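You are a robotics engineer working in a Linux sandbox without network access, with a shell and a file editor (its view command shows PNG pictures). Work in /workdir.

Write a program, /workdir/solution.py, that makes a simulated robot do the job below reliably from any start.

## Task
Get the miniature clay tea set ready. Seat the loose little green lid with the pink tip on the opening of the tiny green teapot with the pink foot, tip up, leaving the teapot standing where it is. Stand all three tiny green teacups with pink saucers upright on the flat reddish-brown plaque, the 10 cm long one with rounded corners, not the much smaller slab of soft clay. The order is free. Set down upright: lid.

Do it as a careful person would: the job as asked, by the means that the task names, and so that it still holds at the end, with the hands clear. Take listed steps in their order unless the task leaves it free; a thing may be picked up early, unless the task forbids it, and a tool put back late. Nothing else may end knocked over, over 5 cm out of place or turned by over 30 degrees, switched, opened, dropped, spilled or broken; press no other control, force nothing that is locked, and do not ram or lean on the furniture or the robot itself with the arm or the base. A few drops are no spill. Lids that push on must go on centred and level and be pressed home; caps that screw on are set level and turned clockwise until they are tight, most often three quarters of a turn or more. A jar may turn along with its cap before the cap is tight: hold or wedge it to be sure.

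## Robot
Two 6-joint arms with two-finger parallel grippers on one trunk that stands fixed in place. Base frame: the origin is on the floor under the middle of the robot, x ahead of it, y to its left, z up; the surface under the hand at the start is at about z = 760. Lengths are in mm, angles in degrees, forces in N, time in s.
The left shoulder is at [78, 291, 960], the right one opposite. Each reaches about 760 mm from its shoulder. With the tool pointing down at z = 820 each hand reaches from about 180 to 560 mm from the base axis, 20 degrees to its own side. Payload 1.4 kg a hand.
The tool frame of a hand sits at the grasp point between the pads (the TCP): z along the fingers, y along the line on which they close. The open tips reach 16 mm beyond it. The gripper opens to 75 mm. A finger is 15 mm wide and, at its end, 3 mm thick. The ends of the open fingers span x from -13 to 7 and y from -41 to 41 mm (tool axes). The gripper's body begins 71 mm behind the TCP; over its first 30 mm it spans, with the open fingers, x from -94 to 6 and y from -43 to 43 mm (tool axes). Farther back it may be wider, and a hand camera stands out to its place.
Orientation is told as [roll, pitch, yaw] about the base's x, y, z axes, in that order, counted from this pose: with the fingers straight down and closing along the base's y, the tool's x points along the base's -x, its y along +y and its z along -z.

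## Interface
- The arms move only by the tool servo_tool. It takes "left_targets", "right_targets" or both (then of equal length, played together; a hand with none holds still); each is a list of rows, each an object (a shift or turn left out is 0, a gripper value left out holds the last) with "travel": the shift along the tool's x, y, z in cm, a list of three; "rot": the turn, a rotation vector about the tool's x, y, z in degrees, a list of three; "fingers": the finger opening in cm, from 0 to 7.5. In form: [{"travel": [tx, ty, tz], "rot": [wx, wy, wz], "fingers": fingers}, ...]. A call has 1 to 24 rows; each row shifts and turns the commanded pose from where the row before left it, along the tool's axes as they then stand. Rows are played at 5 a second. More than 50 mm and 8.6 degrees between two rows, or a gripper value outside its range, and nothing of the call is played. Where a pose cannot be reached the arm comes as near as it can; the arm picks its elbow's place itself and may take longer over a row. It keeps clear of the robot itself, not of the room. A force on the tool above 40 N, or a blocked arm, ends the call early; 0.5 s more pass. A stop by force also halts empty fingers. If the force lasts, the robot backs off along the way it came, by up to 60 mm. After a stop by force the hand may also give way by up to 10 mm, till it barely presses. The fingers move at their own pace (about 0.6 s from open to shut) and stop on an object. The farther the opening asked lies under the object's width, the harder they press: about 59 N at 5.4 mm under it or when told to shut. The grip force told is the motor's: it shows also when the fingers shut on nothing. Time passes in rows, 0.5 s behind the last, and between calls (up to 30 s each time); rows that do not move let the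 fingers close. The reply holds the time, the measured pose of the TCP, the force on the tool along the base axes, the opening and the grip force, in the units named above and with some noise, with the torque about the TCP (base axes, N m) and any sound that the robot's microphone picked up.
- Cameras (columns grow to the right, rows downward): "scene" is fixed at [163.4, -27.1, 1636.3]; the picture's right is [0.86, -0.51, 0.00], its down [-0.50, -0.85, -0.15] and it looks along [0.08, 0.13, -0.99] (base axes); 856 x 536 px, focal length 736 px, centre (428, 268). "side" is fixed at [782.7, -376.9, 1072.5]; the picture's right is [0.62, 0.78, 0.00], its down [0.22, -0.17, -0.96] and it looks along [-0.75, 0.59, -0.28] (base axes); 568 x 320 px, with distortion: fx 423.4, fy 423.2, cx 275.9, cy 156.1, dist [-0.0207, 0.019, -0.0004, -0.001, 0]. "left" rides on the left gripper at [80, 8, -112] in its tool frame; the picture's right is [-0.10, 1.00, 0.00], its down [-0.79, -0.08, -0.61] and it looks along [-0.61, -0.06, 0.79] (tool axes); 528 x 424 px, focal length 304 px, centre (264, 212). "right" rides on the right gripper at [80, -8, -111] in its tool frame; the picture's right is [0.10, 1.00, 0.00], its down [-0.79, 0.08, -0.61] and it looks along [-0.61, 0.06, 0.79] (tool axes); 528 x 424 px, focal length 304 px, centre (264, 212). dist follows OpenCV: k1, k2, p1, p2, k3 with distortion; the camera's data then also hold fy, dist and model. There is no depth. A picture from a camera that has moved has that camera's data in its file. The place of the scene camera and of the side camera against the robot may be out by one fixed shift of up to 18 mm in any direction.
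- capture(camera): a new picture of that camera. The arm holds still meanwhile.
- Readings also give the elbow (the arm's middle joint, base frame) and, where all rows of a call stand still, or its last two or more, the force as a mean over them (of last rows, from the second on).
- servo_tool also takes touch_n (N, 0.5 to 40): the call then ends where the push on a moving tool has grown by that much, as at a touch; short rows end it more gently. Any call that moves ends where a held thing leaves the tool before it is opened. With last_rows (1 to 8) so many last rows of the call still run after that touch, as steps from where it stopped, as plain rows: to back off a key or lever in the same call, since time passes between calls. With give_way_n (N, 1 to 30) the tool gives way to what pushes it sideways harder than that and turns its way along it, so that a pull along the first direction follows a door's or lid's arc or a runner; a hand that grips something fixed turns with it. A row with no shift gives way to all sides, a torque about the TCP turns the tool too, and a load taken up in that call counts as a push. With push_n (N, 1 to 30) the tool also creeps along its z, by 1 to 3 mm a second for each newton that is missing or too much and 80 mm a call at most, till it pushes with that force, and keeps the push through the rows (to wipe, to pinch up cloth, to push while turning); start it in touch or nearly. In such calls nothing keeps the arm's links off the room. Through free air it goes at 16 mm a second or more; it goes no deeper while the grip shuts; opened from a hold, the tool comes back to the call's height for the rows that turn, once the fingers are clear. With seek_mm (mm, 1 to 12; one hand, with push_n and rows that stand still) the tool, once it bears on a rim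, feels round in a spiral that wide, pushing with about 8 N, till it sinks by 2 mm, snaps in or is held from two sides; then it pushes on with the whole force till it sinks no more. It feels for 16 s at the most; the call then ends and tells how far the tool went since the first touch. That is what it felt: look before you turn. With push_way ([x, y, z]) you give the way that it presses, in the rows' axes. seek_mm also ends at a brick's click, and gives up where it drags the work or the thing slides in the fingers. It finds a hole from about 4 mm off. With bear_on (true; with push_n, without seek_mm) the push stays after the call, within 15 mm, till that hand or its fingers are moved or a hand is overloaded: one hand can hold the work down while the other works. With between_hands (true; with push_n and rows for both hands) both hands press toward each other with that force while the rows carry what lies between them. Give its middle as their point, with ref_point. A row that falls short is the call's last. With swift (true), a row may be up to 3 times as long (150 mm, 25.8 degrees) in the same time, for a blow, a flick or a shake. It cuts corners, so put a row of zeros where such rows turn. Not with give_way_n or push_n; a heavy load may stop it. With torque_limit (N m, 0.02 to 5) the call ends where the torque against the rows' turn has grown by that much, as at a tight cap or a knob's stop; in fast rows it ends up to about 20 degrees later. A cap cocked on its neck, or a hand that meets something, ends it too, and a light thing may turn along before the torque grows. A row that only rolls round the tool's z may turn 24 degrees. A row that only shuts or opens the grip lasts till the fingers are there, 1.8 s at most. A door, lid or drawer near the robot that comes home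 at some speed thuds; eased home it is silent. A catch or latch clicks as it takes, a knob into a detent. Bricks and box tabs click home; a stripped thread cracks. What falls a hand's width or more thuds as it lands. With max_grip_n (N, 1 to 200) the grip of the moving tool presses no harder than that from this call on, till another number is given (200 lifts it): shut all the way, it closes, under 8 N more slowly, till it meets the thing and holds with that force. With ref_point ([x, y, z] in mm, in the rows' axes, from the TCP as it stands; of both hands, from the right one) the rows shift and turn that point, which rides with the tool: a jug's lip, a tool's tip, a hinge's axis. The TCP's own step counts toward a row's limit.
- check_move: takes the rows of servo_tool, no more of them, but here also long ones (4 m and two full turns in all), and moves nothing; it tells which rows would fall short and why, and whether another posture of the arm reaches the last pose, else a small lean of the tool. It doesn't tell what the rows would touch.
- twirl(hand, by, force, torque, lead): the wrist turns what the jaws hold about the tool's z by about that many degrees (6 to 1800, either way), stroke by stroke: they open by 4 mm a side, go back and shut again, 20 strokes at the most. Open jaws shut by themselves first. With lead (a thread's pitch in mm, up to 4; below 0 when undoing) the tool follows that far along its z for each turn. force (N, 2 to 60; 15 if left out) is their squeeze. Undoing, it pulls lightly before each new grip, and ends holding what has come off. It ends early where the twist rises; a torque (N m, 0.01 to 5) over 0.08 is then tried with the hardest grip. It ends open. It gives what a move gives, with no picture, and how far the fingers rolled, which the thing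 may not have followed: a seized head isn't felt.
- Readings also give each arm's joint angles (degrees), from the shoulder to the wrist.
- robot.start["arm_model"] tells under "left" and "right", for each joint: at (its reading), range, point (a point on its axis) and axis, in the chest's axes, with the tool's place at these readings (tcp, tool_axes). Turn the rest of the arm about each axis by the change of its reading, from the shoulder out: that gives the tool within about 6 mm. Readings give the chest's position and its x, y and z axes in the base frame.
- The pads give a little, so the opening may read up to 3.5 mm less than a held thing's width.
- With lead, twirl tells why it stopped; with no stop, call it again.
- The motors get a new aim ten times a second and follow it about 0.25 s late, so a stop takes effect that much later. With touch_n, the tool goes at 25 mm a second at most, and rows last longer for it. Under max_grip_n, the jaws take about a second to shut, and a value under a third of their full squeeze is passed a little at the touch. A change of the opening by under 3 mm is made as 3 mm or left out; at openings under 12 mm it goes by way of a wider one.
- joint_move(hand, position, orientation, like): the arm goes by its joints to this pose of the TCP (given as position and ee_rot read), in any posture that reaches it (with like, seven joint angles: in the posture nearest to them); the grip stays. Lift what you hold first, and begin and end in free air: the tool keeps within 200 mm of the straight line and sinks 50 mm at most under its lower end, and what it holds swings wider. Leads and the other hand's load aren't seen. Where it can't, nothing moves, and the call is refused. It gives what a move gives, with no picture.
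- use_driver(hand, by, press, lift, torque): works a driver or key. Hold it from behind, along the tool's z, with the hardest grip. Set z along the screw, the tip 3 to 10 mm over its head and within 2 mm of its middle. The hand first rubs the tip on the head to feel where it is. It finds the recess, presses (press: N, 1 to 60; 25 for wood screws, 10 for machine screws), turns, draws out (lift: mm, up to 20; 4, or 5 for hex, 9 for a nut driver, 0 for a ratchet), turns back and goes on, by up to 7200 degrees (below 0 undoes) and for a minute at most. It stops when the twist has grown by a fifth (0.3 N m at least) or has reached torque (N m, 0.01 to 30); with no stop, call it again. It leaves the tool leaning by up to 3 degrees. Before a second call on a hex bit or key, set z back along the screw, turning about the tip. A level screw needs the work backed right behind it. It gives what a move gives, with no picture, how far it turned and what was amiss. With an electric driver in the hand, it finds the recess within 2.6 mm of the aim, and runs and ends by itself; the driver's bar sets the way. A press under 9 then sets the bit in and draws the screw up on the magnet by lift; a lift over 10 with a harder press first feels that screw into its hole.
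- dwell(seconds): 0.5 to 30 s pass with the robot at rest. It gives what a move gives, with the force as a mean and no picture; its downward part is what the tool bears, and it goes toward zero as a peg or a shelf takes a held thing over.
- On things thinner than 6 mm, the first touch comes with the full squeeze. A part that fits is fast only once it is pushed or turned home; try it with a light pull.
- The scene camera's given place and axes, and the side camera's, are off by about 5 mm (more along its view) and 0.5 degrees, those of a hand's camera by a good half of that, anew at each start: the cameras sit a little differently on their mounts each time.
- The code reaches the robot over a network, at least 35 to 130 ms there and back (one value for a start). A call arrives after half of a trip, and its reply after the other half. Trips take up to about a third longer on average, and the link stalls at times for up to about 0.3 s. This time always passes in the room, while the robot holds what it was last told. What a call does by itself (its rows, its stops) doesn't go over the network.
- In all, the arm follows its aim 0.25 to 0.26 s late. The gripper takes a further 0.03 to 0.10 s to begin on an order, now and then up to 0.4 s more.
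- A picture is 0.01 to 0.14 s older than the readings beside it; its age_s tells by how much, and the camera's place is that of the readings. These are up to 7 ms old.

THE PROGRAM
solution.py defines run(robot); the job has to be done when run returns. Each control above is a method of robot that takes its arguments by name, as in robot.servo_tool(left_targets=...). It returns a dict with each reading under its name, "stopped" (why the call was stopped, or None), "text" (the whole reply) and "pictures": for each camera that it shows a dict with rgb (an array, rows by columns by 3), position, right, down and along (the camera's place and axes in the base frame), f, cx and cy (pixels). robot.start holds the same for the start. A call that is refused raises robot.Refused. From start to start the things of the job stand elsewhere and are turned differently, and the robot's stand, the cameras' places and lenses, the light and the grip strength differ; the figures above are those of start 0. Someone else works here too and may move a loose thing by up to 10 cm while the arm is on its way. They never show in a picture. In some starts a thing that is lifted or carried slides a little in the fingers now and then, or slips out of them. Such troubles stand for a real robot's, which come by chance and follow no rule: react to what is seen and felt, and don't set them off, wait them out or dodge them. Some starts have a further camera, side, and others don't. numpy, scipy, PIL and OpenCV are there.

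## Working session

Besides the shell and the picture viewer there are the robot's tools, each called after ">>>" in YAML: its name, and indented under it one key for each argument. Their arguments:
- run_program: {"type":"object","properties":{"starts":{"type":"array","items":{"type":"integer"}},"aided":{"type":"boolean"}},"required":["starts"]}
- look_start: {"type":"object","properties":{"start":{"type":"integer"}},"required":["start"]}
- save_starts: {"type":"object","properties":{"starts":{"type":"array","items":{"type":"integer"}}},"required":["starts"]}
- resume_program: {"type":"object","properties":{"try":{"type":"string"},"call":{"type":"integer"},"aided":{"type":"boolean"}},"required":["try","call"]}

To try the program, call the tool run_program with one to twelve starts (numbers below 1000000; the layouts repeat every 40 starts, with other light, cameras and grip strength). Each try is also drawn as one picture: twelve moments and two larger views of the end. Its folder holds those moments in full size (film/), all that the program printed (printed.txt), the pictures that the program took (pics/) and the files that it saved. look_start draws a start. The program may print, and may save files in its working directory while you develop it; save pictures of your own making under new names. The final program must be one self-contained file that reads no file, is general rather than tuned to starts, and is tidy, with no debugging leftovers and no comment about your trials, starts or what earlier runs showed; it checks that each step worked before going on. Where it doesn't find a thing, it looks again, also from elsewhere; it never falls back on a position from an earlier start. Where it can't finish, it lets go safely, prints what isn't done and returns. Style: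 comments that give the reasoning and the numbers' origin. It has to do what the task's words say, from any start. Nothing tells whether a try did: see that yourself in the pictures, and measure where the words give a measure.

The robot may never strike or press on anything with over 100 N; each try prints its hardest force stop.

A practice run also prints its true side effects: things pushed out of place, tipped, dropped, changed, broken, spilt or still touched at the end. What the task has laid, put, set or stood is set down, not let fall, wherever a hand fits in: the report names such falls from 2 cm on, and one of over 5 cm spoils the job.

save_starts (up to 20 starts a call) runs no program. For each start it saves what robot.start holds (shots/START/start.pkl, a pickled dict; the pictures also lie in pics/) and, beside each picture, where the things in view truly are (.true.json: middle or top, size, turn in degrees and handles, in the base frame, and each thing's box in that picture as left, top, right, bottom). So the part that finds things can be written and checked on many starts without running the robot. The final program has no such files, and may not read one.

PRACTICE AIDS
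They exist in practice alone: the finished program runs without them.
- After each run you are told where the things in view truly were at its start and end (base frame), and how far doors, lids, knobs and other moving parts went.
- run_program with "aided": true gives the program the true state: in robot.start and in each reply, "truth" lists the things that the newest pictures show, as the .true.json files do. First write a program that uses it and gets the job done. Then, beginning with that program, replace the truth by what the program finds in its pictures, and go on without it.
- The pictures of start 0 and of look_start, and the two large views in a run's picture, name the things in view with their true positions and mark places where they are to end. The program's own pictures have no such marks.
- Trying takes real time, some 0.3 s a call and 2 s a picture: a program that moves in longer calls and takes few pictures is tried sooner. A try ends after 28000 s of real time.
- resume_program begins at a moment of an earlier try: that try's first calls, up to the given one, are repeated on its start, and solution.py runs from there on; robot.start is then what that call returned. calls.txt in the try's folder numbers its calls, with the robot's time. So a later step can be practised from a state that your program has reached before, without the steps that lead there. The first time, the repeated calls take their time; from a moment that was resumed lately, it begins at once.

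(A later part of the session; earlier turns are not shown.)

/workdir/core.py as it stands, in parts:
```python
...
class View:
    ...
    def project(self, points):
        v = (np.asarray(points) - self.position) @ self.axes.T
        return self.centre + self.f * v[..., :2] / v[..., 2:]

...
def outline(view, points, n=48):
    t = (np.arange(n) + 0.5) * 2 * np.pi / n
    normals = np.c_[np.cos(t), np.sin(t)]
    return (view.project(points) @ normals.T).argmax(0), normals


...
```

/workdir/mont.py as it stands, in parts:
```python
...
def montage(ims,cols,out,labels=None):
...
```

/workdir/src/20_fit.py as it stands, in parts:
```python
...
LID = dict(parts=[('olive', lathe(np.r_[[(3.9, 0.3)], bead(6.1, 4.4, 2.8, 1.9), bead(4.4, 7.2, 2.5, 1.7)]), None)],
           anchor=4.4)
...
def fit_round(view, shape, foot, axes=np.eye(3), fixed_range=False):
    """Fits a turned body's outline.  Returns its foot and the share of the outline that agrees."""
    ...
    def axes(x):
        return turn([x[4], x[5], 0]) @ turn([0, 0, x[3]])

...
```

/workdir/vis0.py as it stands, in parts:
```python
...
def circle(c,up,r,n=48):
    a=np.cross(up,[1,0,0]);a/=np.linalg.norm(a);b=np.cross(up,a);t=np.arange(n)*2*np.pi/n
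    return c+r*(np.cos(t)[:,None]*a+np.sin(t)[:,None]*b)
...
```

```bash
cd /workdir && wc -l src/* && cat src/10_vision.py src/20_fit.py
```

```text
  109 src/10_vision.py
  122 src/20_fit.py
  110 src/40_arm.py
   64 src/dev_exp.py
  405 total
import numpy as np
import cv2
from scipy.optimize import least_squares
from scipy.spatial.transform import Rotation

UP = np.array([0.0, 0.0, 1.0])
DOWN_POSE = np.diag([-1.0, 1.0, -1.0])


def turn(degrees):
    """Rotation matrix of a rotation vector in degrees."""
    return Rotation.from_rotvec(np.radians(degrees)).as_matrix()


def turn_of(matrix):
    return np.degrees(Rotation.from_matrix(matrix).as_rotvec())


def tool_axes(roll, pitch, yaw):
    return Rotation.from_euler('xyz', [roll, pitch, yaw], degrees=True).as_matrix() @ DOWN_POSE


def unit(v):
    return v / np.linalg.norm(v, axis=-1, keepdims=True)


def bead(radius, height, half_width, half_height):
    """Profile (r, z) of a rounded rim that reaches out to radius at height."""
    t = np.radians(np.arange(-90, 91, 15))
    return np.c_[radius - half_width * (1 - np.cos(t)), height + half_height * np.sin(t)]


def lathe(profile, n=48):
    """Surface points of a profile (r, z) turned about the z axis."""
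    t = np.arange(n) * 2 * np.pi / n
    return np.array([(r * np.cos(a), r * np.sin(a), z) for r, z in profile for a in t])


def sample(image, uv):
    uv = np.asarray(uv, np.float32) - 0.5
    return cv2.remap(image, uv[..., 0], uv[..., 1], cv2.INTER_CUBIC, borderMode=cv2.BORDER_REPLICATE)


class View:
    def __init__(self, picture, position=None, axes=None):
        self.rgb = np.asarray(picture['rgb'], np.float32)
        self.f = picture['f']
        self.centre = np.array([picture['cx'], picture['cy']], float)
        self.position = np.array(picture['position'], float) if position is None else position
        self.axes = np.array([picture[k] for k in ('right', 'down', 'along')], float) if axes is None else axes
        self.hidden = np.zeros(self.rgb.shape[:2], np.uint8)
        self._channels = {}

    def project(self, points):
        v = (np.asarray(points) - self.position) @ self.axes.T
        return self.centre + self.f * v[..., :2] / v[..., 2:]

    def ray(self, uv):
        v = (np.asarray(uv, float) - self.centre) / self.f
        return unit(np.concatenate([v, np.ones(v.shape[:-1] + (1,))], -1) @ self.axes)

    def at_height(self, uv, z):
        d = self.ray(uv)
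        return self.position + d * (z - self.position[2]) / d[..., 2:]

    def scale(self, point):
        return self.f / ((point - self.position) @ self.axes[2])

    def channel(self, name):
        if name not in self._channels:
            r, g, b = np.moveaxis(cv2.GaussianBlur(self.rgb, (0, 0), 0.5), 2, 0)
            self._channels[name] = np.ascontiguousarray({
                'dark': lambda: -(r + g + b) / 3,
                'olive': lambda: g - b,
                'pink': lambda: (r + b) / 2 - g,
                'coral': lambda: r - g - np.maximum(b - g, 0),
                'red': lambda: r - (g + b) / 2,
                'wood': lambda: r - b}[name]())
        return self._channels[name]

    def cover(self, points, grow=2, mask=None):
        mask = self.hidden.copy() if mask is None else mask
        hull = cv2.convexHull(np.round((self.project(points) - 0.5) * 8).astype(np.int32))
        cv2.fillConvexPoly(mask, hull, 1, shift=3)
        cv2.polylines(mask, [hull], True, 1, 2 * grow, shift=3)
        return mask


def is_clear(mask, uv):
    x, y = np.floor(uv).astype(int).T
    inside = (x > 2) & (y > 2) & (x < mask.shape[1] - 3) & (y < mask.shape[0] - 3)
    return inside & (mask[np.where(inside, y, 0), np.where(inside, x, 0)] == 0)


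def find_edges(image, uv, normals, reach):
    s = np.arange(-reach - 2, reach + 2.01, 0.25)
    values = sample(image, uv[:, None] + normals[:, None] * s[None, :, None])
    fall, s = values[:, :-4] - values[:, 4:], s[2:-2]
    best = (fall * (abs(s) <= reach)).argmax(1)
    strength = fall[np.arange(len(uv)), best]
    weight = np.maximum(fall - 0.5 * strength[:, None], 0) * (abs(s - s[best][:, None]) < 2)
    shift = (weight * s).sum(1) / np.maximum(weight.sum(1), 1e-6)
    return uv + normals * shift[:, None], strength


def outline(view, points, n=48):
    t = (np.arange(n) + 0.5) * 2 * np.pi / n
    normals = np.c_[np.cos(t), np.sin(t)]
    return (view.project(points) @ normals.T).argmax(0), normals


def rounded_slab(length, width, corner, profile):
    """Points [perimeter, profile, 3] of a rounded rectangle; profile holds (outward, z) pairs."""
    a, b = length / 2 - corner, width / 2 - corner
    path = []
    for k, (sx, sy) in enumerate(((1, 1), (-1, 1), (-1, -1), (1, -1))):
        for t in np.radians(k * 90 + np.array([11, 34, 56, 79])):
            path.append((sx * a, sy * b, np.cos(t), np.sin(t)))
        normal = ((0, 1), (-1, 0), (0, -1), (1, 0))[k]
        for s in np.linspace(1, -1, 10 if k % 2 else 16):
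            path.append((sx * a, sy * b * s, *normal) if k % 2 else (sx * a * s, sy * b, *normal))
    return np.array([[(x + nx * (corner + r), y + ny * (corner + r), z) for r, z in profile]
                     for x, y, nx, ny in path])


LID = dict(parts=[('olive', lathe(np.r_[[(3.9, 0.3)], bead(6.1, 4.4, 2.8, 1.9), bead(4.4, 7.2, 2.5, 1.7)]), None)],
           anchor=4.4)
POT_BODY = lathe(np.r_[bead(8.2, 14.5, 4, 8), [(8.2, 21.1)]], 16)
POT = dict(parts=[('pink', lathe(bead(12, 3.1, 3.1, 3.1)), POT_BODY),
                  ('coral', lathe(bead(8.2, 21.1, 1.5, 1.5)), None)], anchor=21.1)
PLAQUE = dict(points=rounded_slab(100, 70, 12, bead(0, 3, 1.5, 3)), channel='red')
TRAY = dict(points=rounded_slab(110, 70, 10, [(-1, 0.5), (0, 4), (0, 8), (-1, 9)]), channel='wood')


def fit_round(view, shape, foot, axes=np.eye(3), fixed_range=False):
    """Fits a turned body's outline.  Returns its foot and the share of the outline that agrees."""
    anchor = axes[:, 2] * shape['anchor']
    place, start = foot + anchor, foot + anchor
    along = unit(start - view.position)
    stiffness = 30.0 if fixed_range else 0.03
    for reach in (3, 2, 1.5):
        points, found, normals, seen = [], [], [], 0
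        for channel, surface, blocker in shape['parts']:
            surface = surface @ axes.T - anchor
            index, normal = outline(view, place + surface)
            uv = view.project(place + surface[index])
            mask = view.hidden if blocker is None else view.cover(place - anchor + blocker @ axes.T)
            ok = is_clear(mask, uv)
            if not ok.any():
                continue
            seen += ok.sum()
            edge, strength = find_edges(view.channel(channel), uv, normal, reach)
            ok &= strength > max(2.5, 0.3 * np.percentile(strength[ok], 75))
            points += list(surface[index][ok])
            found += list(edge[ok])
            normals += list(normal[ok])
        if len(points) < 10:
            return foot, 0.0
        points, found, normals = map(np.array, (points, found, normals))

        def misfit(x):
            return np.r_[((view.project(x + points) - found) * normals).sum(1), stiffness * (x - start) @ along]

        result = least_squares(misfit, place, loss='soft_l1' if reach > 2 else 'cauchy', f_scale=0.4)
        place = result.x
    return place - anchor, (abs(result.fun[:-1]) < 0.7).sum() / seen


def fit_slab(view, shape, centre, yaw, tilt_weight=0.3):
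    """Fits a rounded slab.  Returns centre, yaw, the turn that tilts it, and the share that agrees."""
    def axes(x):
        return turn([x[4], x[5], 0]) @ turn([0, 0, x[3]])

    x = np.r_[centre, yaw, 0, 0]
    count = len(shape['points'])
    for reach in (8, 5, 3, 2):
        uv = view.project(x[:3] + shape['points'] @ axes(x).T)
        middle = uv.mean(1)
        tangent = np.roll(middle, -1, 0) - np.roll(middle, 1, 0)
        normals = unit(np.c_[-tangent[:, 1], tangent[:, 0]])
        index = (uv * normals[:, None]).sum(2).argmax(1)
        points, uv = shape['points'][np.arange(count), index], uv[np.arange(count), index]
        found, strength = find_edges(view.channel(shape['channel']), uv, normals, reach)
        ok = is_clear(view.hidden, uv) & (strength > 2)
        if ok.sum() < 20:
            return centre, yaw, np.eye(3), 0.0

        def misfit(y):
            error = ((view.project(y[:3] + points @ axes(y).T) - found) * normals).sum(1)
            return np.r_[error[ok], 0.02 * (y[:3] - centre), tilt_weight * y[4:]]

        result = least_squares(misfit, x, loss='soft_l1' if reach > 3 else 'cauchy', f_scale=0.5)
        x = result.x
    return x[:3], x[3], turn([x[4], x[5], 0]), (abs(result.fun[:-5]) < 0.8).sum() / count


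def finger_outline(width):
    points, tangents, signs = [], [], []
    edges = (((6.5, 2.7, 16), (6.5, 5.5, 0), 0.15, 1, 8, 1), ((6.5, 0, 16), (6.5, 2.7, 16), 0.35, 0.65, 3, 1),
             ((6.5, 0, 16), (-4.2, 0, 16), 0.3, 0.85, 4, -1), ((-4.2, 0, 16), (-13.3, 0, 6), 0.15, 1, 5, -1))
    for side in (1, -1):
        for a, b, first, last, n, outward in edges:
            a, b = [(np.array(v) + [0, width / 2, 0]) * [1, side, 1] for v in (a, b)]
            points += [a + s * (b - a) for s in np.linspace(first, last, n)]
            tangents += [unit(b - a)] * n
            signs += [side * outward] * n
    return np.array(points), np.array(tangents), np.array(signs)


def fit_mount(picture, axes, told, width):
    """Place of the hand's camera in the tool frame, from the outline of the open fingertips."""
    view = View(picture, told, axes)
    points, tangents, signs = finger_outline(width)
    uv = view.project(points)
    t = view.project(points + tangents) - uv
    normals = unit(np.c_[t[:, 1], -t[:, 0]]) * signs[:, None]
    dark = view.channel('dark')
    shifts = np.mgrid[-16:17, -16:17].reshape(2, -1).T
    trial = uv + shifts[:, None]
    score = np.log((10 - sample(dark, trial + 1.5 * normals)) / (10 - sample(dark, trial - 1.5 * normals)))
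    place = told - shifts[score.clip(-0.3, 0.4).sum(1).argmax()] @ axes[:2] / view.scale(points[0])
    for reach in (4, 2, 1.5):
        found, strength = find_edges(dark, view.project(points - place + told), normals, reach)

        def misfit(x):
            error = ((view.project(points - x + told) - found) * normals).sum(1)
            return np.r_[error * (strength > 4), 0.05 * (x - told)]

        result = least_squares(misfit, place, loss='soft_l1' if reach > 2 else 'cauchy', f_scale=0.25)
        place = result.x
    return place, np.mean((abs(result.fun[:-3]) < 0.5) & (strength > 4))
```

```bash
cd /workdir && cat src/40_arm.py src/dev_exp.py && cat runs/007_start17/printed.txt | head -60
```

```text
TIP = np.array([1.2, 0.0, 16.0])
FINGER_TIP = np.array([(x, y, z) for x, z, t in ((6.5, 16, 2.7), (-4.2, 16, 2.7), (6.5, -4, 6.3), (-22.5, -4, 6.3))
                       for y in (0, t)])
FINGER_ROOT = np.r_[FINGER_TIP[4:], [(6.5, 0, -71), (6.5, 38, -71), (-94, 0, -71), (-94, 38, -71)]]


def angle_about(axis, a, b):
    return np.degrees(np.arctan2(np.cross(a, b) @ axis, a @ b - (a @ axis) * (b @ axis)))


class Arm:
    def __init__(self, robot, name):
        self.robot, self.name = robot, name
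        self.note(robot.start)
        self.aim, self.aim_axes = self.tcp.copy(), self.read_axes.copy()
        model = robot.start['arm_model'][name]
        used = [k for k, (low, high) in enumerate(model['range']) if high > low]
        self.at, self.limits = np.array(model['at'])[used], np.array(model['range'])[used]
        chest = np.array(robot.start['chest position'])
        self.pivots, self.joint_axes = np.array(model['point'])[used] + chest, unit(np.array(model['axis'])[used])
        self.model_axes = np.array(model['tool_axes']).T
        self.model_wrist = self.pivots[4] + self.joint_axes[4] * ((self.pivots[5] - self.pivots[4]) @ self.joint_axes[4])
        self.wrist = self.model_axes.T @ (self.model_wrist - model['tcp'] - chest)
        picture = robot.start['pictures'][name]
        self.camera_axes = np.array([picture[k] for k in ('right', 'down', 'along')]) @ self.read_axes
        self.camera_told = self.read_axes.T @ (picture['position'] - self.tcp)
        self.camera = self.camera_told.copy()
        self.lean = np.zeros(3)

    def note(self, reply):
        self.tcp = np.array(reply[self.name + '_position'], float)
        self.read_axes = tool_axes(*reply[self.name + '_ee_rot'])
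        self.width = reply[self.name + '_width']

    def heading(self, tcp, axes):
        d = tcp + axes @ self.wrist - self.pivots[0]
        return turn([0, 0, np.degrees(np.arctan2(d[1], d[0]))])

    def error(self, tcp, axes):
        return turn(self.heading(tcp, axes) @ self.lean)

    @property
    def axes(self):
        return self.error(self.tcp, self.read_axes) @ self.read_axes

    @property
    def tip(self):
        return self.tcp + self.axes @ TIP

    def joints(self, tip, axes):
        """Joint angles for a pose, or None where the arm is too short."""
        a, p = self.joint_axes, self.pivots
        wrist = tip + axes @ (self.wrist - TIP)
        base = angle_about(a[0], self.model_wrist - p[0], wrist - p[0])
        back = turn(-base * a[0])
        wrist, axes = p[0] + back @ (wrist - p[0]), back @ axes
        pitch = angle_about(a[1], self.model_wrist - p[3], axes[:, 2])
        reach = wrist - turn(pitch * a[1]) @ (self.model_wrist - p[3]) - p[1]
        upper, fore = p[2] - p[1], p[3] - p[2]
        cosine = (reach @ reach - upper @ upper - fore @ fore) / (2 * np.linalg.norm(upper) * np.linalg.norm(fore))
        if abs(cosine) > 1:
            return None
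        elbow = np.degrees(np.arccos(cosine)) - angle_about(a[1], upper, fore)
        shoulder = angle_about(a[1], upper + turn(elbow * a[1]) @ fore, reach)
        axes = turn(-pitch * a[1]) @ axes
        roll = angle_about(a[4], self.model_axes[:, 2], axes[:, 2])
        spin = angle_about(a[5], self.model_axes[:, 0], turn(-roll * a[4]) @ axes[:, 0])
        return self.at + [base, shoulder, elbow, pitch - shoulder - elbow, roll, spin]

    def send(self, aim, aim_axes, step=25.0, fingers=None, rest=0, **options):
        shift, spin = aim - self.aim, turn_of(self.aim_axes.T @ aim_axes)
        count = max(1, int(np.ceil(max(np.linalg.norm(shift) / step, np.linalg.norm(spin) / 7))))
        rows = [{'travel': ((self.aim_axes @ turn(spin * k / count)).T @ shift / count / 10).tolist(),
                 'rot': (spin / count).tolist()} for k in range(count)] + [{} for _ in range(rest)]
        if fingers is not None:
            rows[0]['fingers'] = fingers / 10
        self.aim, self.aim_axes = aim, aim_axes
        for k in range(0, len(rows), 24):
            reply = self.robot.servo_tool(**{self.name + '_targets': rows[k:k + 24]}, **options)
            self.note(reply)
            if reply['stopped']:
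                self.aim, self.aim_axes = self.tcp.copy(), self.read_axes.copy()
                break
        return reply

    def go(self, tip, axes, **options):
        tcp = tip - axes @ TIP
        return self.send(tcp, self.error(tcp, axes).T @ axes, **options)

    def nudge(self, shift, step=2.5, **options):
        return self.send(self.aim + shift, self.aim_axes, step=step, **options)

    def grip(self, width, force=None):
        return self.send(self.aim, self.aim_axes, fingers=width, rest=3, **({'max_grip_n': force} if force else {}))

    def look(self):
        return self.view_of(self.robot.capture(camera=self.name)['pictures'][self.name])

    def view_of(self, picture):
        read_axes = np.array([picture[k] for k in ('right', 'down', 'along')]).T @ self.camera_axes
        tcp = picture['position'] - read_axes @ self.camera_told
        axes = self.error(tcp, read_axes) @ read_axes
        view = View(picture, tcp + axes @ self.camera, self.camera_axes @ axes.T)
        view.picture, view.tool, view.tip = picture, axes, tcp + axes @ TIP
        for side in (1, -1):
            for piece in (FINGER_TIP, FINGER_ROOT):
                view.cover(tcp + ((piece + [0, self.width / 2, 0]) * [1, side, 1]) @ axes.T, mask=view.hidden)
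        return view

import pickle
np.set_printoptions(precision=2,suppress=True,linewidth=200)
LOG=[]
def find(T,name): return [t for t in T if t['name']==name and 'centre' in t]
def seed(v,foot,kind):
    hz=21 if kind=='pot' else 5;X=foot+[0,0,hz]
    u=v.project(X);k=v.scale(X);n=int(9*k);y,x=np.mgrid[-n:n+1,-n:n+1];rr=np.hypot(x,y/.85)/k
    ker=np.exp(-((rr-6.6)/1.2)**2) if kind=='pot' else (rr<6)*1.
    m=cv2.filter2D(v.channel('coral' if kind=='pot' else 'olive'),-1,(ker-ker.mean()).astype('f4'))
    Y,Xx=np.mgrid[:424,:528];m[np.hypot(Xx-u[0],Y-u[1])>30]=-1e9
    j,i=np.unravel_index(m.argmax(),m.shape);return v.at_height([i+.5,j+.5],X[2])-[0,0,hz]
def look(A,tag):
    r=A.robot.capture(camera=A.name);v=A.view_of(r['pictures'][A.name]);v.truth=r.get('truth',[])
    LOG.append(dict(tag=tag,picture=v.picture,position=v.position,axes=v.axes,tool=v.tool,tip=v.tip,hidden=v.hidden,width=A.width,truth=v.truth));return v
def tr(v,name='clay teapot lid'):
    t=find(v.truth,name);return (t[0]['centre'],t[0]['tilt'],t[0]['foot_top_z']) if t else None
def calibrate(A,pl):
    for k,(d,t) in enumerate((([30,0,110],0),([30,0,70],0))):
        A.go(pl+d,tool_axes(0,-t,0),rest=1);v=look(A,'plaque')
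        A.camera,q=fit_mount(v.picture,A.camera_axes,A.camera_told,A.width);v=A.view_of(v.picture)
        m=(v.channel('red')>55).astype('uint8');c=max(cv2.findContours(m,0,1)[0],key=cv2.contourArea)[:,0]+.5
        (x,y),(a,b),an=cv2.minAreaRect(v.at_height(c,764)[:,:2].astype('f4'))
        c,yaw,T,s=fit_slab(v,PLAQUE,np.array([x,y,760]),an+(90 if a<b else 0),.05)
        A.lean-=A.heading(A.tcp,A.read_axes).T@turn_of(T)
        print('mount',A.camera,q,'plaque',c,round(yaw,1),turn_of(T),s,'lean',A.lean)
def pick_lid(A,lid,axes,rise):
    A.go(lid+[0,0,60],axes,fingers=24);A.go(lid+[0,0,40],axes,step=5);v=look(A,'lid');foot=seed(v,lid,'lid')
    for h in (25,15,8,None):
        foot,q=fit_round(v,LID,foot);print('lid',foot,round(q,2),'tip-foot',v.tip-foot)
        A.nudge(foot+[0,0,h or -7]-A.tip);v=look(A,'lid')
    for k in range(2):
        foot,q=fit_round(v,LID,foot);print('touch',foot,round(q,2),'tip-foot',v.tip-foot)
        if k==0:A.nudge([0,0,-4]);v=look(A,'lid')
    low=min((v.tool@(p*[1,s,1]+[0,s*A.width/2,0]-TIP))[2] for p in FINGER_TIP for s in (1,-1))
    table=v.tip[2]+low;foot=v.at_height(v.project(foot+[0,0,4.4]),table+4.4)-[0,0,4.4]
    print('low',low,'by touch tip-foot',v.tip-foot)
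    A.send(A.tcp.copy(),A.aim_axes,step=3);print('relaxed',A.tip-foot)
    for k in range(12):
        if A.tip[2]-table>rise-.5:break
        A.nudge([0,0,1]);print(' rise',A.tip-foot)
    v=look(A,'lid');foot,q=fit_round(v,LID,foot,fixed_range=True);print('before',v.tip-foot,q)
    r=A.grip(0,8);v=look(A,'closed');print('closed',A.width,r[A.name+'_grip_force'],tr(v),v.tip-foot)
    held=v.tool.T@(foot-v.tip);held[1]=0;own=v.tool.T
    A.nudge([0,0,40],step=8);v=look(A,'held')
    foot,q=fit_round(v,LID,v.tip+v.tool@held,v.tool@own,fixed_range=True);print('held',held,v.tool.T@(foot-v.tip),q,tr(v),A.width)
    return v.tool.T@(foot-v.tip),own
def see_pot(A,held,own,pot):
    v=look(A,'pot');lid=v.tip+v.tool@held;v.cover(lid+LID['parts'][0][1]@(v.tool@own).T,mask=v.hidden)
    pot,q=fit_round(v,POT,pot);d=lid-pot-[0,0,22.6]
    print('pot',pot,round(q,2),'plug-mouth',d,'lag',A.tcp-A.aim,tr(v),tr(v,'clay teapot'));return pot,d
def run(robot):
    T=robot.start['truth'];g=lambda n:np.r_[find(T,n)[0]['centre'][:2],760.]
    A=Arm(robot,'left');calibrate(A,g('clay base plaque'));lid,pot=g('clay teapot lid'),g('clay teapot')
    axes=tool_axes(0,-12,-15)
    held,own=pick_lid(A,lid,axes,3)
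    A.go(pot+[0,0,55],axes,step=15);A.go(pot+[0,0,45],axes,step=3);v=look(A,'pot');pot=seed(v,pot,'pot')
    pot,d=see_pot(A,held,own,pot)
    for h in (16,12,9,6,4,2,0,-2,-4,-6):
        A.nudge(np.r_[-d[:2]*.8,max(h-d[2],-5 if h>0 else -2)],step=1.5);pot,d=see_pot(A,held,own,pot)
    A.send(np.r_[A.aim[:2],A.tcp[2]-1],A.aim_axes);pot,d=see_pot(A,held,own,pot)
    A.grip(20);v=look(A,'open');print(tr(v),tr(v,'clay teapot'))
    A.nudge([0,0,40],step=5);v=look(A,'end');print(tr(v),tr(v,'clay teapot'))
    pickle.dump(LOG,open('log.pkl','wb'))
mount [  79.29    6.4  -113.53] 0.925 plaque [320.77  56.08 761.18] 91.2 [0.78 4.   0.  ] 0.6617647058823529 lean [ 1.68 -3.72  0.  ]
mount [  79.25    6.43 -113.36] 1.0 plaque [330.02  56.09 759.73] 91.5 [-0.23  0.55  0.  ] 0.8235294117647058 lean [ 2.19 -4.03  0.  ]
lid [362.14 259.41 752.32] 0.85 tip-foot [ 0.6  -1.6  51.55]
lid [360.96 259.56 753.91] 0.83 tip-foot [ 1.88 -0.1  22.42]
lid [361.31 259.22 753.5 ] 0.73 tip-foot [ 0.21  0.21 15.92]
lid [362.43 258.74 752.88] 0.75 tip-foot [-1.6   0.63  8.61]
touch [360.9  259.49 754.36] 0.69 tip-foot [0.52 0.03 4.58]
touch [361.65 259.37 753.16] 0.73 tip-foot [-0.28  0.31  5.63]
low -1.212689956494055 by touch tip-foot [ 3.67 -0.98  1.21]
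relaxed [ 3.36 -0.33  1.53]
 rise [ 3.36 -0.33  1.53]
 rise [ 2.47 -0.44  1.92]
 rise [ 1.32 -0.42  1.81]
 rise [0.46 0.09 2.11]
 rise [-0.06  0.2   2.3 ]
 rise [-0.72  0.09  2.7 ]
before [-0.89 -0.14  1.97] 0.4583333333333333
closed 11.1 18.9 ([360.0, 259.0, 766.0], 0, [760.0, 773.0]) [-0.55 -0.09  3.11]
held [0.09 0.   3.15] [-0.57  0.08  2.74] 0.5 ([359.0, 259.0, 805.0], 0, [798.0, 811.0]) 11.1
pot [481.55 167.87 754.9 ] 0.88 plug-mouth [ 4.32 -4.33 31.79] lag [2.28 0.64 6.4 ] ([486.0, 161.0, 817.0], 2, [811.0, 824.0]) ([482.0, 164.0, 771.0], 0, [760.0, 783.0])
pot [481.26 169.13 755.26] 0.89 plug-mouth [-0.98 -2.73 21.99] lag [ 0.63 -0.52  2.3 ] ([481.0, 163.0, 808.0], 1, [801.0, 814.0]) ([482.0, 164.0, 771.0], 0, [760.0, 783.0])
pot [481.11 169.86 755.24] 0.94 plug-mouth [ 1.28 -3.39 20.18] lag [ 1.75 -2.8   5.6 ] ([482.0, 162.0, 806.0], 1, [799.0, 813.0]) ([482.0, 164.0, 771.0], 0, [760.0, 783.0])
pot [481.74 170.8  755.19] 0.94 plug-mouth [-0.5  -2.8  15.41] lag [ 1.47 -3.62  5.5 ] ([481.0, 163.0, 801.0], 2, [795.0, 808.0]) ([482.0, 164.0, 771.0], 0, [760.0, 783.0])
pot [481.48 170.59 755.3 ] 0.96 plug-mouth [ 0.03  0.48 10.52] lag [ 1.47 -2.96  5.7 ] ([481.0, 166.0, 797.0], 2, [790.0, 803.0]) ([482.0, 164.0, 771.0], 0, [760.0, 783.0])
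pot [480.91 170.89 756.14] 0.91 plug-mouth [-0.02  0.53  4.8 ] lag [ 0.79 -2.47  5.8 ] ([481.0, 166.0, 792.0], 1, [785.0, 798.0]) ([482.0, 164.0, 771.0], 0, [760.0, 783.0])
pot [480.98 170.41 756.16] 0.98 plug-mouth [0.78 0.32 2.34] lag [ 1.58 -2.45  6.2 ] ([482.0, 166.0, 789.0], 2, [783.0, 796.0]) ([482.0, 164.0, 771.0], 0, [760.0, 783.0])
pot [480.69 169.92 755.99] 0.98 plug-mouth [0.71 0.38 1.09] lag [ 1.8 -2.6  7. ] ([481.0, 166.0, 788.0], 1, [781.0, 795.0]) ([482.0, 164.0, 771.0], 0, [760.0, 783.0])
pot [480.76 170.07 755.91] 0.98 plug-mouth [0.72 0.4  1.12] lag [ 2.47 -2.09  9.  ] ([482.0, 166.0, 788.0], 2, [781.0, 795.0]) ([482.0, 164.0, 771.0], 0, [760.0, 783.0])
pot [480.78 169.97 755.74] 0.98 plug-mouth [0.72 0.36 1.13] lag [ 3.05 -1.97 10.8 ] ([482.0, 166.0, 788.0], 2, [781.0, 795.0]) ([482.0, 164.0, 771.0], 0, [760.0, 783.0])
pot [481.07 169.87 755.79] 0.98 plug-mouth [0.66 0.4  1.27] lag [ 3.72 -1.78 12.6 ] ([482.0, 166.0, 788.0], 2, [781.0, 795.0]) ([482.0, 164.0, 771.0], 0, [760.0, 783.0])
pot [481.03 169.48 756.31] 0.98 plug-mouth [0.66 0.45 1.13] lag [ 3.42 -2.28  1.6 ] ([482.0, 166.0, 788.0], 2, [781.0, 795.0]) ([482.0, 164.0, 771.0], 0, [760.0, 783.0])
([480.0, 166.0, 787.0], 28, [778.0, 796.0]) ([482.0, 164.0, 771.0], 0, [760.0, 783.0])
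([480.0, 166.0, 787.0], 28, [778.0, 796.0]) ([482.0, 164.0, 771.0], 0, [760.0, 783.0])
```

```bash
cd /workdir && cat mont.py tr.py && cat > an10.py <<'E'
import pickle,numpy as np,cv2
from mont import montage
L=pickle.load(open('runs/007_start17/log.pkl','rb'))
ims=[];lab=[]
for i,d in enumerate(L):
    if d['tag'] in('closed','held','open','end') or i in (9,17,19,20,21,23):
        im=np.asarray(d['picture']['rgb']);c=im[150:250,215:315]
        ims.append(cv2.resize(c,None,fx=4,fy=4,interpolation=cv2.INTER_CUBIC));lab.append(f"{i} {d['tag']}")
montage(ims,4,'v/a.png',lab)
print([(i,d['tag']) for i,d in enumerate(L)])
print(L[20]['truth'])
E
python an10.py
```

```text
import sys,cv2,numpy as np
def montage(ims,cols,out,labels=None):
    h=max(i.shape[0] for i in ims); w=max(i.shape[1] for i in ims)
    rows=(len(ims)+cols-1)//cols
    M=np.zeros((rows*h,cols*w,3),np.uint8)
    for k,i in enumerate(ims):
        i=i.copy()
        if labels: cv2.putText(i,str(labels[k]),(3,14),0,0.5,(255,255,255),1)
        M[k//cols*h:k//cols*h+i.shape[0],k%cols*w:k%cols*w+i.shape[1]]=i
    cv2.imwrite(out,M)
import json,glob,pickle
def truth(s):
    out={}
    for f in sorted(glob.glob(f'shots/{s}/pics/*.true.json')):
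        for t in json.load(open(f))['things']:
            if 'centre' in t:
                out[(t['name'],tuple(t['centre']))]=t
    return list(out.values())
if __name__=='__main__':
    names={}
    for s in range(40):
        T=truth(s)
        d=pickle.load(open(f'shots/{s}/start.pkl','rb'))
        print('==',s,list(d['pictures']),d['left_position'],d['right_position'],d['chest position'], d['chest axes'][0])
        for t in T:
            names.setdefault(t['name'],[]).append(s)
            if any(k in t['name'] for k in ('teapot','teacup','plaque','tray','slab')):
                print('   ',t['name'][:20],t['centre'],t['size'],t['yaw'],t['tilt'],t['foot_top_z'])
    for k,v in names.items(): print(k,len(v))
[(0, 'plaque'), (1, 'plaque'), (2, 'lid'), (3, 'lid'), (4, 'lid'), (5, 'lid'), (6, 'lid'), (7, 'lid'), (8, 'lid'), (9, 'closed'), (10, 'held'), (11, 'pot'), (12, 'pot'), (13, 'pot'), (14, 'pot'), (15, 'pot'), (16, 'pot'), (17, 'pot'), (18, 'pot'), (19, 'pot'), (20, 'pot'), (21, 'pot'), (22, 'pot'), (23, 'pot'), (24, 'open'), (25, 'end')]
[{'name': 'clay teapot lid', 'centre': [482.0, 166.0, 788.0], 'size': [12.0, 12.0, 13.0], 'yaw': 84.0, 'tilt': 2, 'foot_top_z': [781.0, 795.0]}, {'name': 'clay teapot', 'centre': [482.0, 164.0, 771.0], 'size': [34.0, 24.0, 23.0], 'yaw': -42.0, 'tilt': 0, 'foot_top_z': [760.0, 783.0]}, {'name': 'clay teacup with pressed-on saucer', 'centre': [462.0, -118.0, 770.0], 'size': [18.0, 16.0, 12.0], 'yaw': -70.0, 'tilt': 0, 'foot_top_z': [764.0, 776.0]}, {'name': 'clay base plaque', 'top': [330.0, 50.0, 766.0], 'size': [88.0, 60.0], 'yaw': -90.0}, {'name': 'clay teacup with pressed-on saucer', 'centre': [465.0, -86.0, 769.0], 'size': [17.0, 15.0, 11.0], 'yaw': -128.0, 'tilt': 0, 'foot_top_z': [764.0, 775.0]}, {'name': 'clay teacup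 with pressed-on saucer', 'centre': [462.0, -54.0, 769.0], 'size': [18.0, 15.0, 10.0], 'yaw': -78.0, 'tilt': 0, 'foot_top_z': [764.0, 774.0]}, {'name': 'clay ox', 'centre': [489.0, 73.0, 787.0], 'size': [42.0, 47.0, 54.0], 'yaw': -90.0, 'tilt': 0, 'foot_top_z': [760.0, 814.0]}, {'name': 'orange clay figurine', 'centre': [462.0, 67.0, 779.0], 'size': [26.0, 15.0, 38.0], 'yaw': -90.0, 'tilt': 0, 'foot_top_z': [760.0, 798.0]}, {'name': 'clay watermelon half', 'centre': [533.0, 74.0, 800.0], 'size': [11.0, 11.0, 7.0], 'yaw': -90.0, 'tilt': 0, 'foot_top_z': [797.0, 804.0]}, {'name': 'clay watermelon half', 'centre': [530.0, 64.0, 800.0], 'size': [9.0, 9.0, 6.0], 'yaw': -90.0, 'tilt': 0, 'foot_top_z': [797.0, 803.0]}, {'name': 'clay strawberry', 'centre': [548.0, 71.0, 801.0], 'size': [13.0, 9.0, 8.0], 'yaw': -90.0, 'tilt': 0, 'foot_top_z': [797.0, 805.0]}, {'name': 'clay fruit cart', 'centre': [546.0, 61.0, 780.0], 'size': [60.0, 58.0, 41.0], 'yaw': -90.0, 'tilt': 0, 'foot_top_z': [760.0, 801.0]}, {'name': 'clay orange', 'centre': [559.0, 72.0, 803.0], 'size': [9.0, 9.0, 11.0], 'yaw': -90.0, 'tilt': 0, 'foot_top_z': [797.0, 808.0]}, {'name': 'clay doll', 'centre': [594.0, 217.0, 784.0], 'size': [25.0, 15.0, 48.0], 'yaw': -90.0, 'tilt': 0, 'foot_top_z': [760.0, 808.0]}, {'name': 'clay house door', 'centre': [600.0, 147.0, 773.0], 'handles': [[596.0, 151.0, 774.0]], 'moves': 'turns', 'axis': [0.0, 0.0, 1.0], 'pivot': [605.0, 141.0, 773.0], 'now': 38.0, 'shut_open': [0.0, 100.0]}, {'name': 'blue clay figurine', 'centre': [585.0, 234.0, 782.0], 'size': [33.0, 18.0, 45.0], 'yaw': -90.0, 'tilt': 0, 'foot_top_z': [760.0, 805.0]}]
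```

View /workdir/v/a.png

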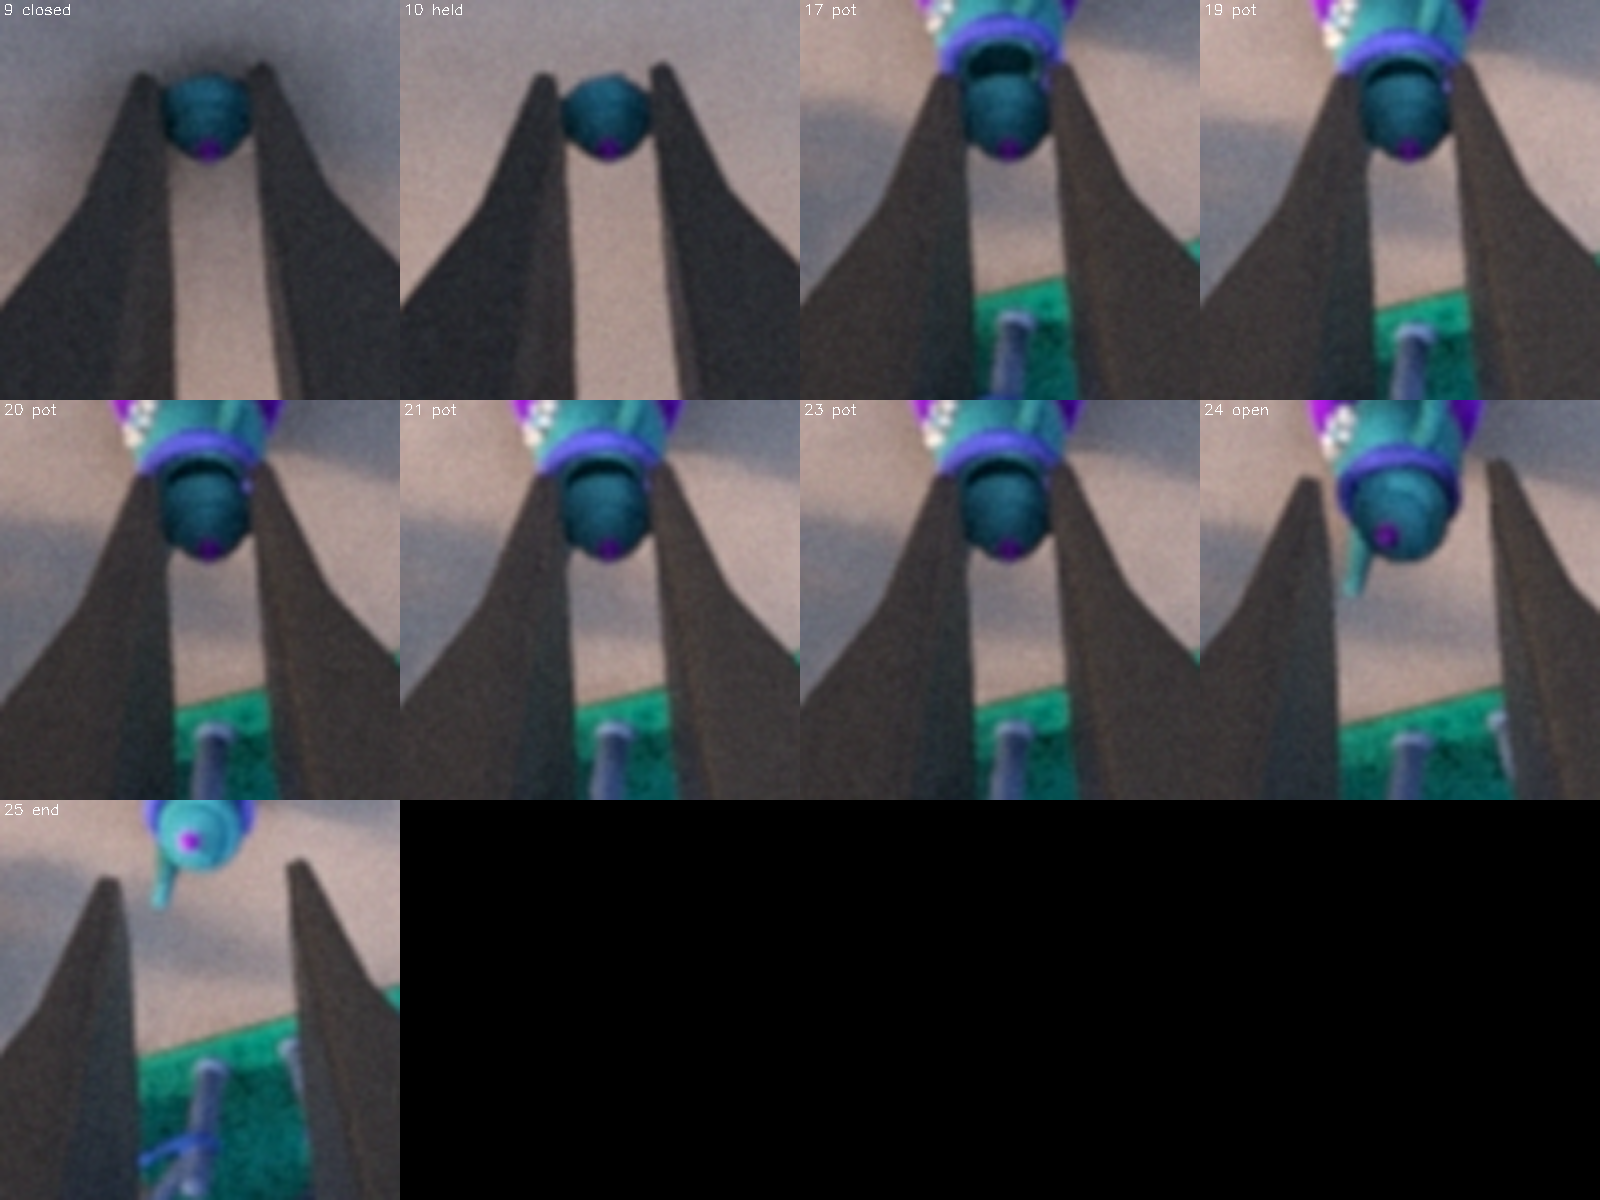

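```bash
cd /workdir && cat src/10_vision.py src/20_fit.py src/40_arm.py > core.py && cat > dv.py <<'E'
from core import *
import pickle,glob
from mont import montage
np.set_printoptions(precision=2,suppress=True,linewidth=200)
def vw(d):
    v=View(d['picture'],d['position'],d['axes']);v.hidden=d['hidden'].copy();v.tool=d['tool'];v.tip=d['tip'];v.d=d;return v
def crop(v,X,half=24,z=8,pts=(),gain=1.0):
    u=np.round(v.project(X)).astype(int);im=np.pad(v.rgb,((300,300),(300,300),(0,0)))
    c=im[u[1]-half+300:u[1]+half+300,u[0]-half+300:u[0]+half+300]
    c=cv2.resize(np.clip(c*gain,0,255).astype('uint8')[...,::-1],None,fx=z,fy=z,interpolation=cv2.INTER_CUBIC)
    for P,col in pts:
        for p in P:cv2.circle(c,tuple(np.round((p-u+half)*z-.5).astype(int).tolist()),1,col,-1)
    return c
def sil(v,shape,foot,axes=np.eye(3)):
    out=[]
    for part in shape['parts']:
        s=foot+part[1]@axes.T;i,n=outline(v,s);out+=list(v.project(s[i]))
    return out
E
cat > an11.py <<'E'
from dv import *
L=pickle.load(open('runs/007_start17/log.pkl','rb'))
ims=[]
for i in (4,6,8,10):
    v=vw(L[i]);foot=v.tip-np.array({4:[0.2,.2,15.9],6:[.5,0,4.6],8:[-.9,-.1,2],10:[-.9,-.1,2.6]}[i])
    foot,q=fit_round(v,LID,foot);print(q,v.tip-foot)
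    ims.append(crop(v,foot+[0,0,4],20,10,gain=1.7));ims.append(crop(v,foot+[0,0,4],20,10,[(sil(v,LID,foot),(0,0,255))],1.7))
for i in (11,13,15,20):
    v=vw(L[i]);ims.append(crop(v,np.array([481.3,169.5,755.5+18]),25,8,gain=1.3))
montage(ims,4,'v/a.png')
E
python an11.py
```

```text
0.7291666666666666 [ 0.23  0.21 15.88]
0.6875 [0.56 0.02 4.54]
0.7083333333333334 [-7.69  1.91  9.76]
0.6818181818181818 [-11.86   3.6   15.73]
```

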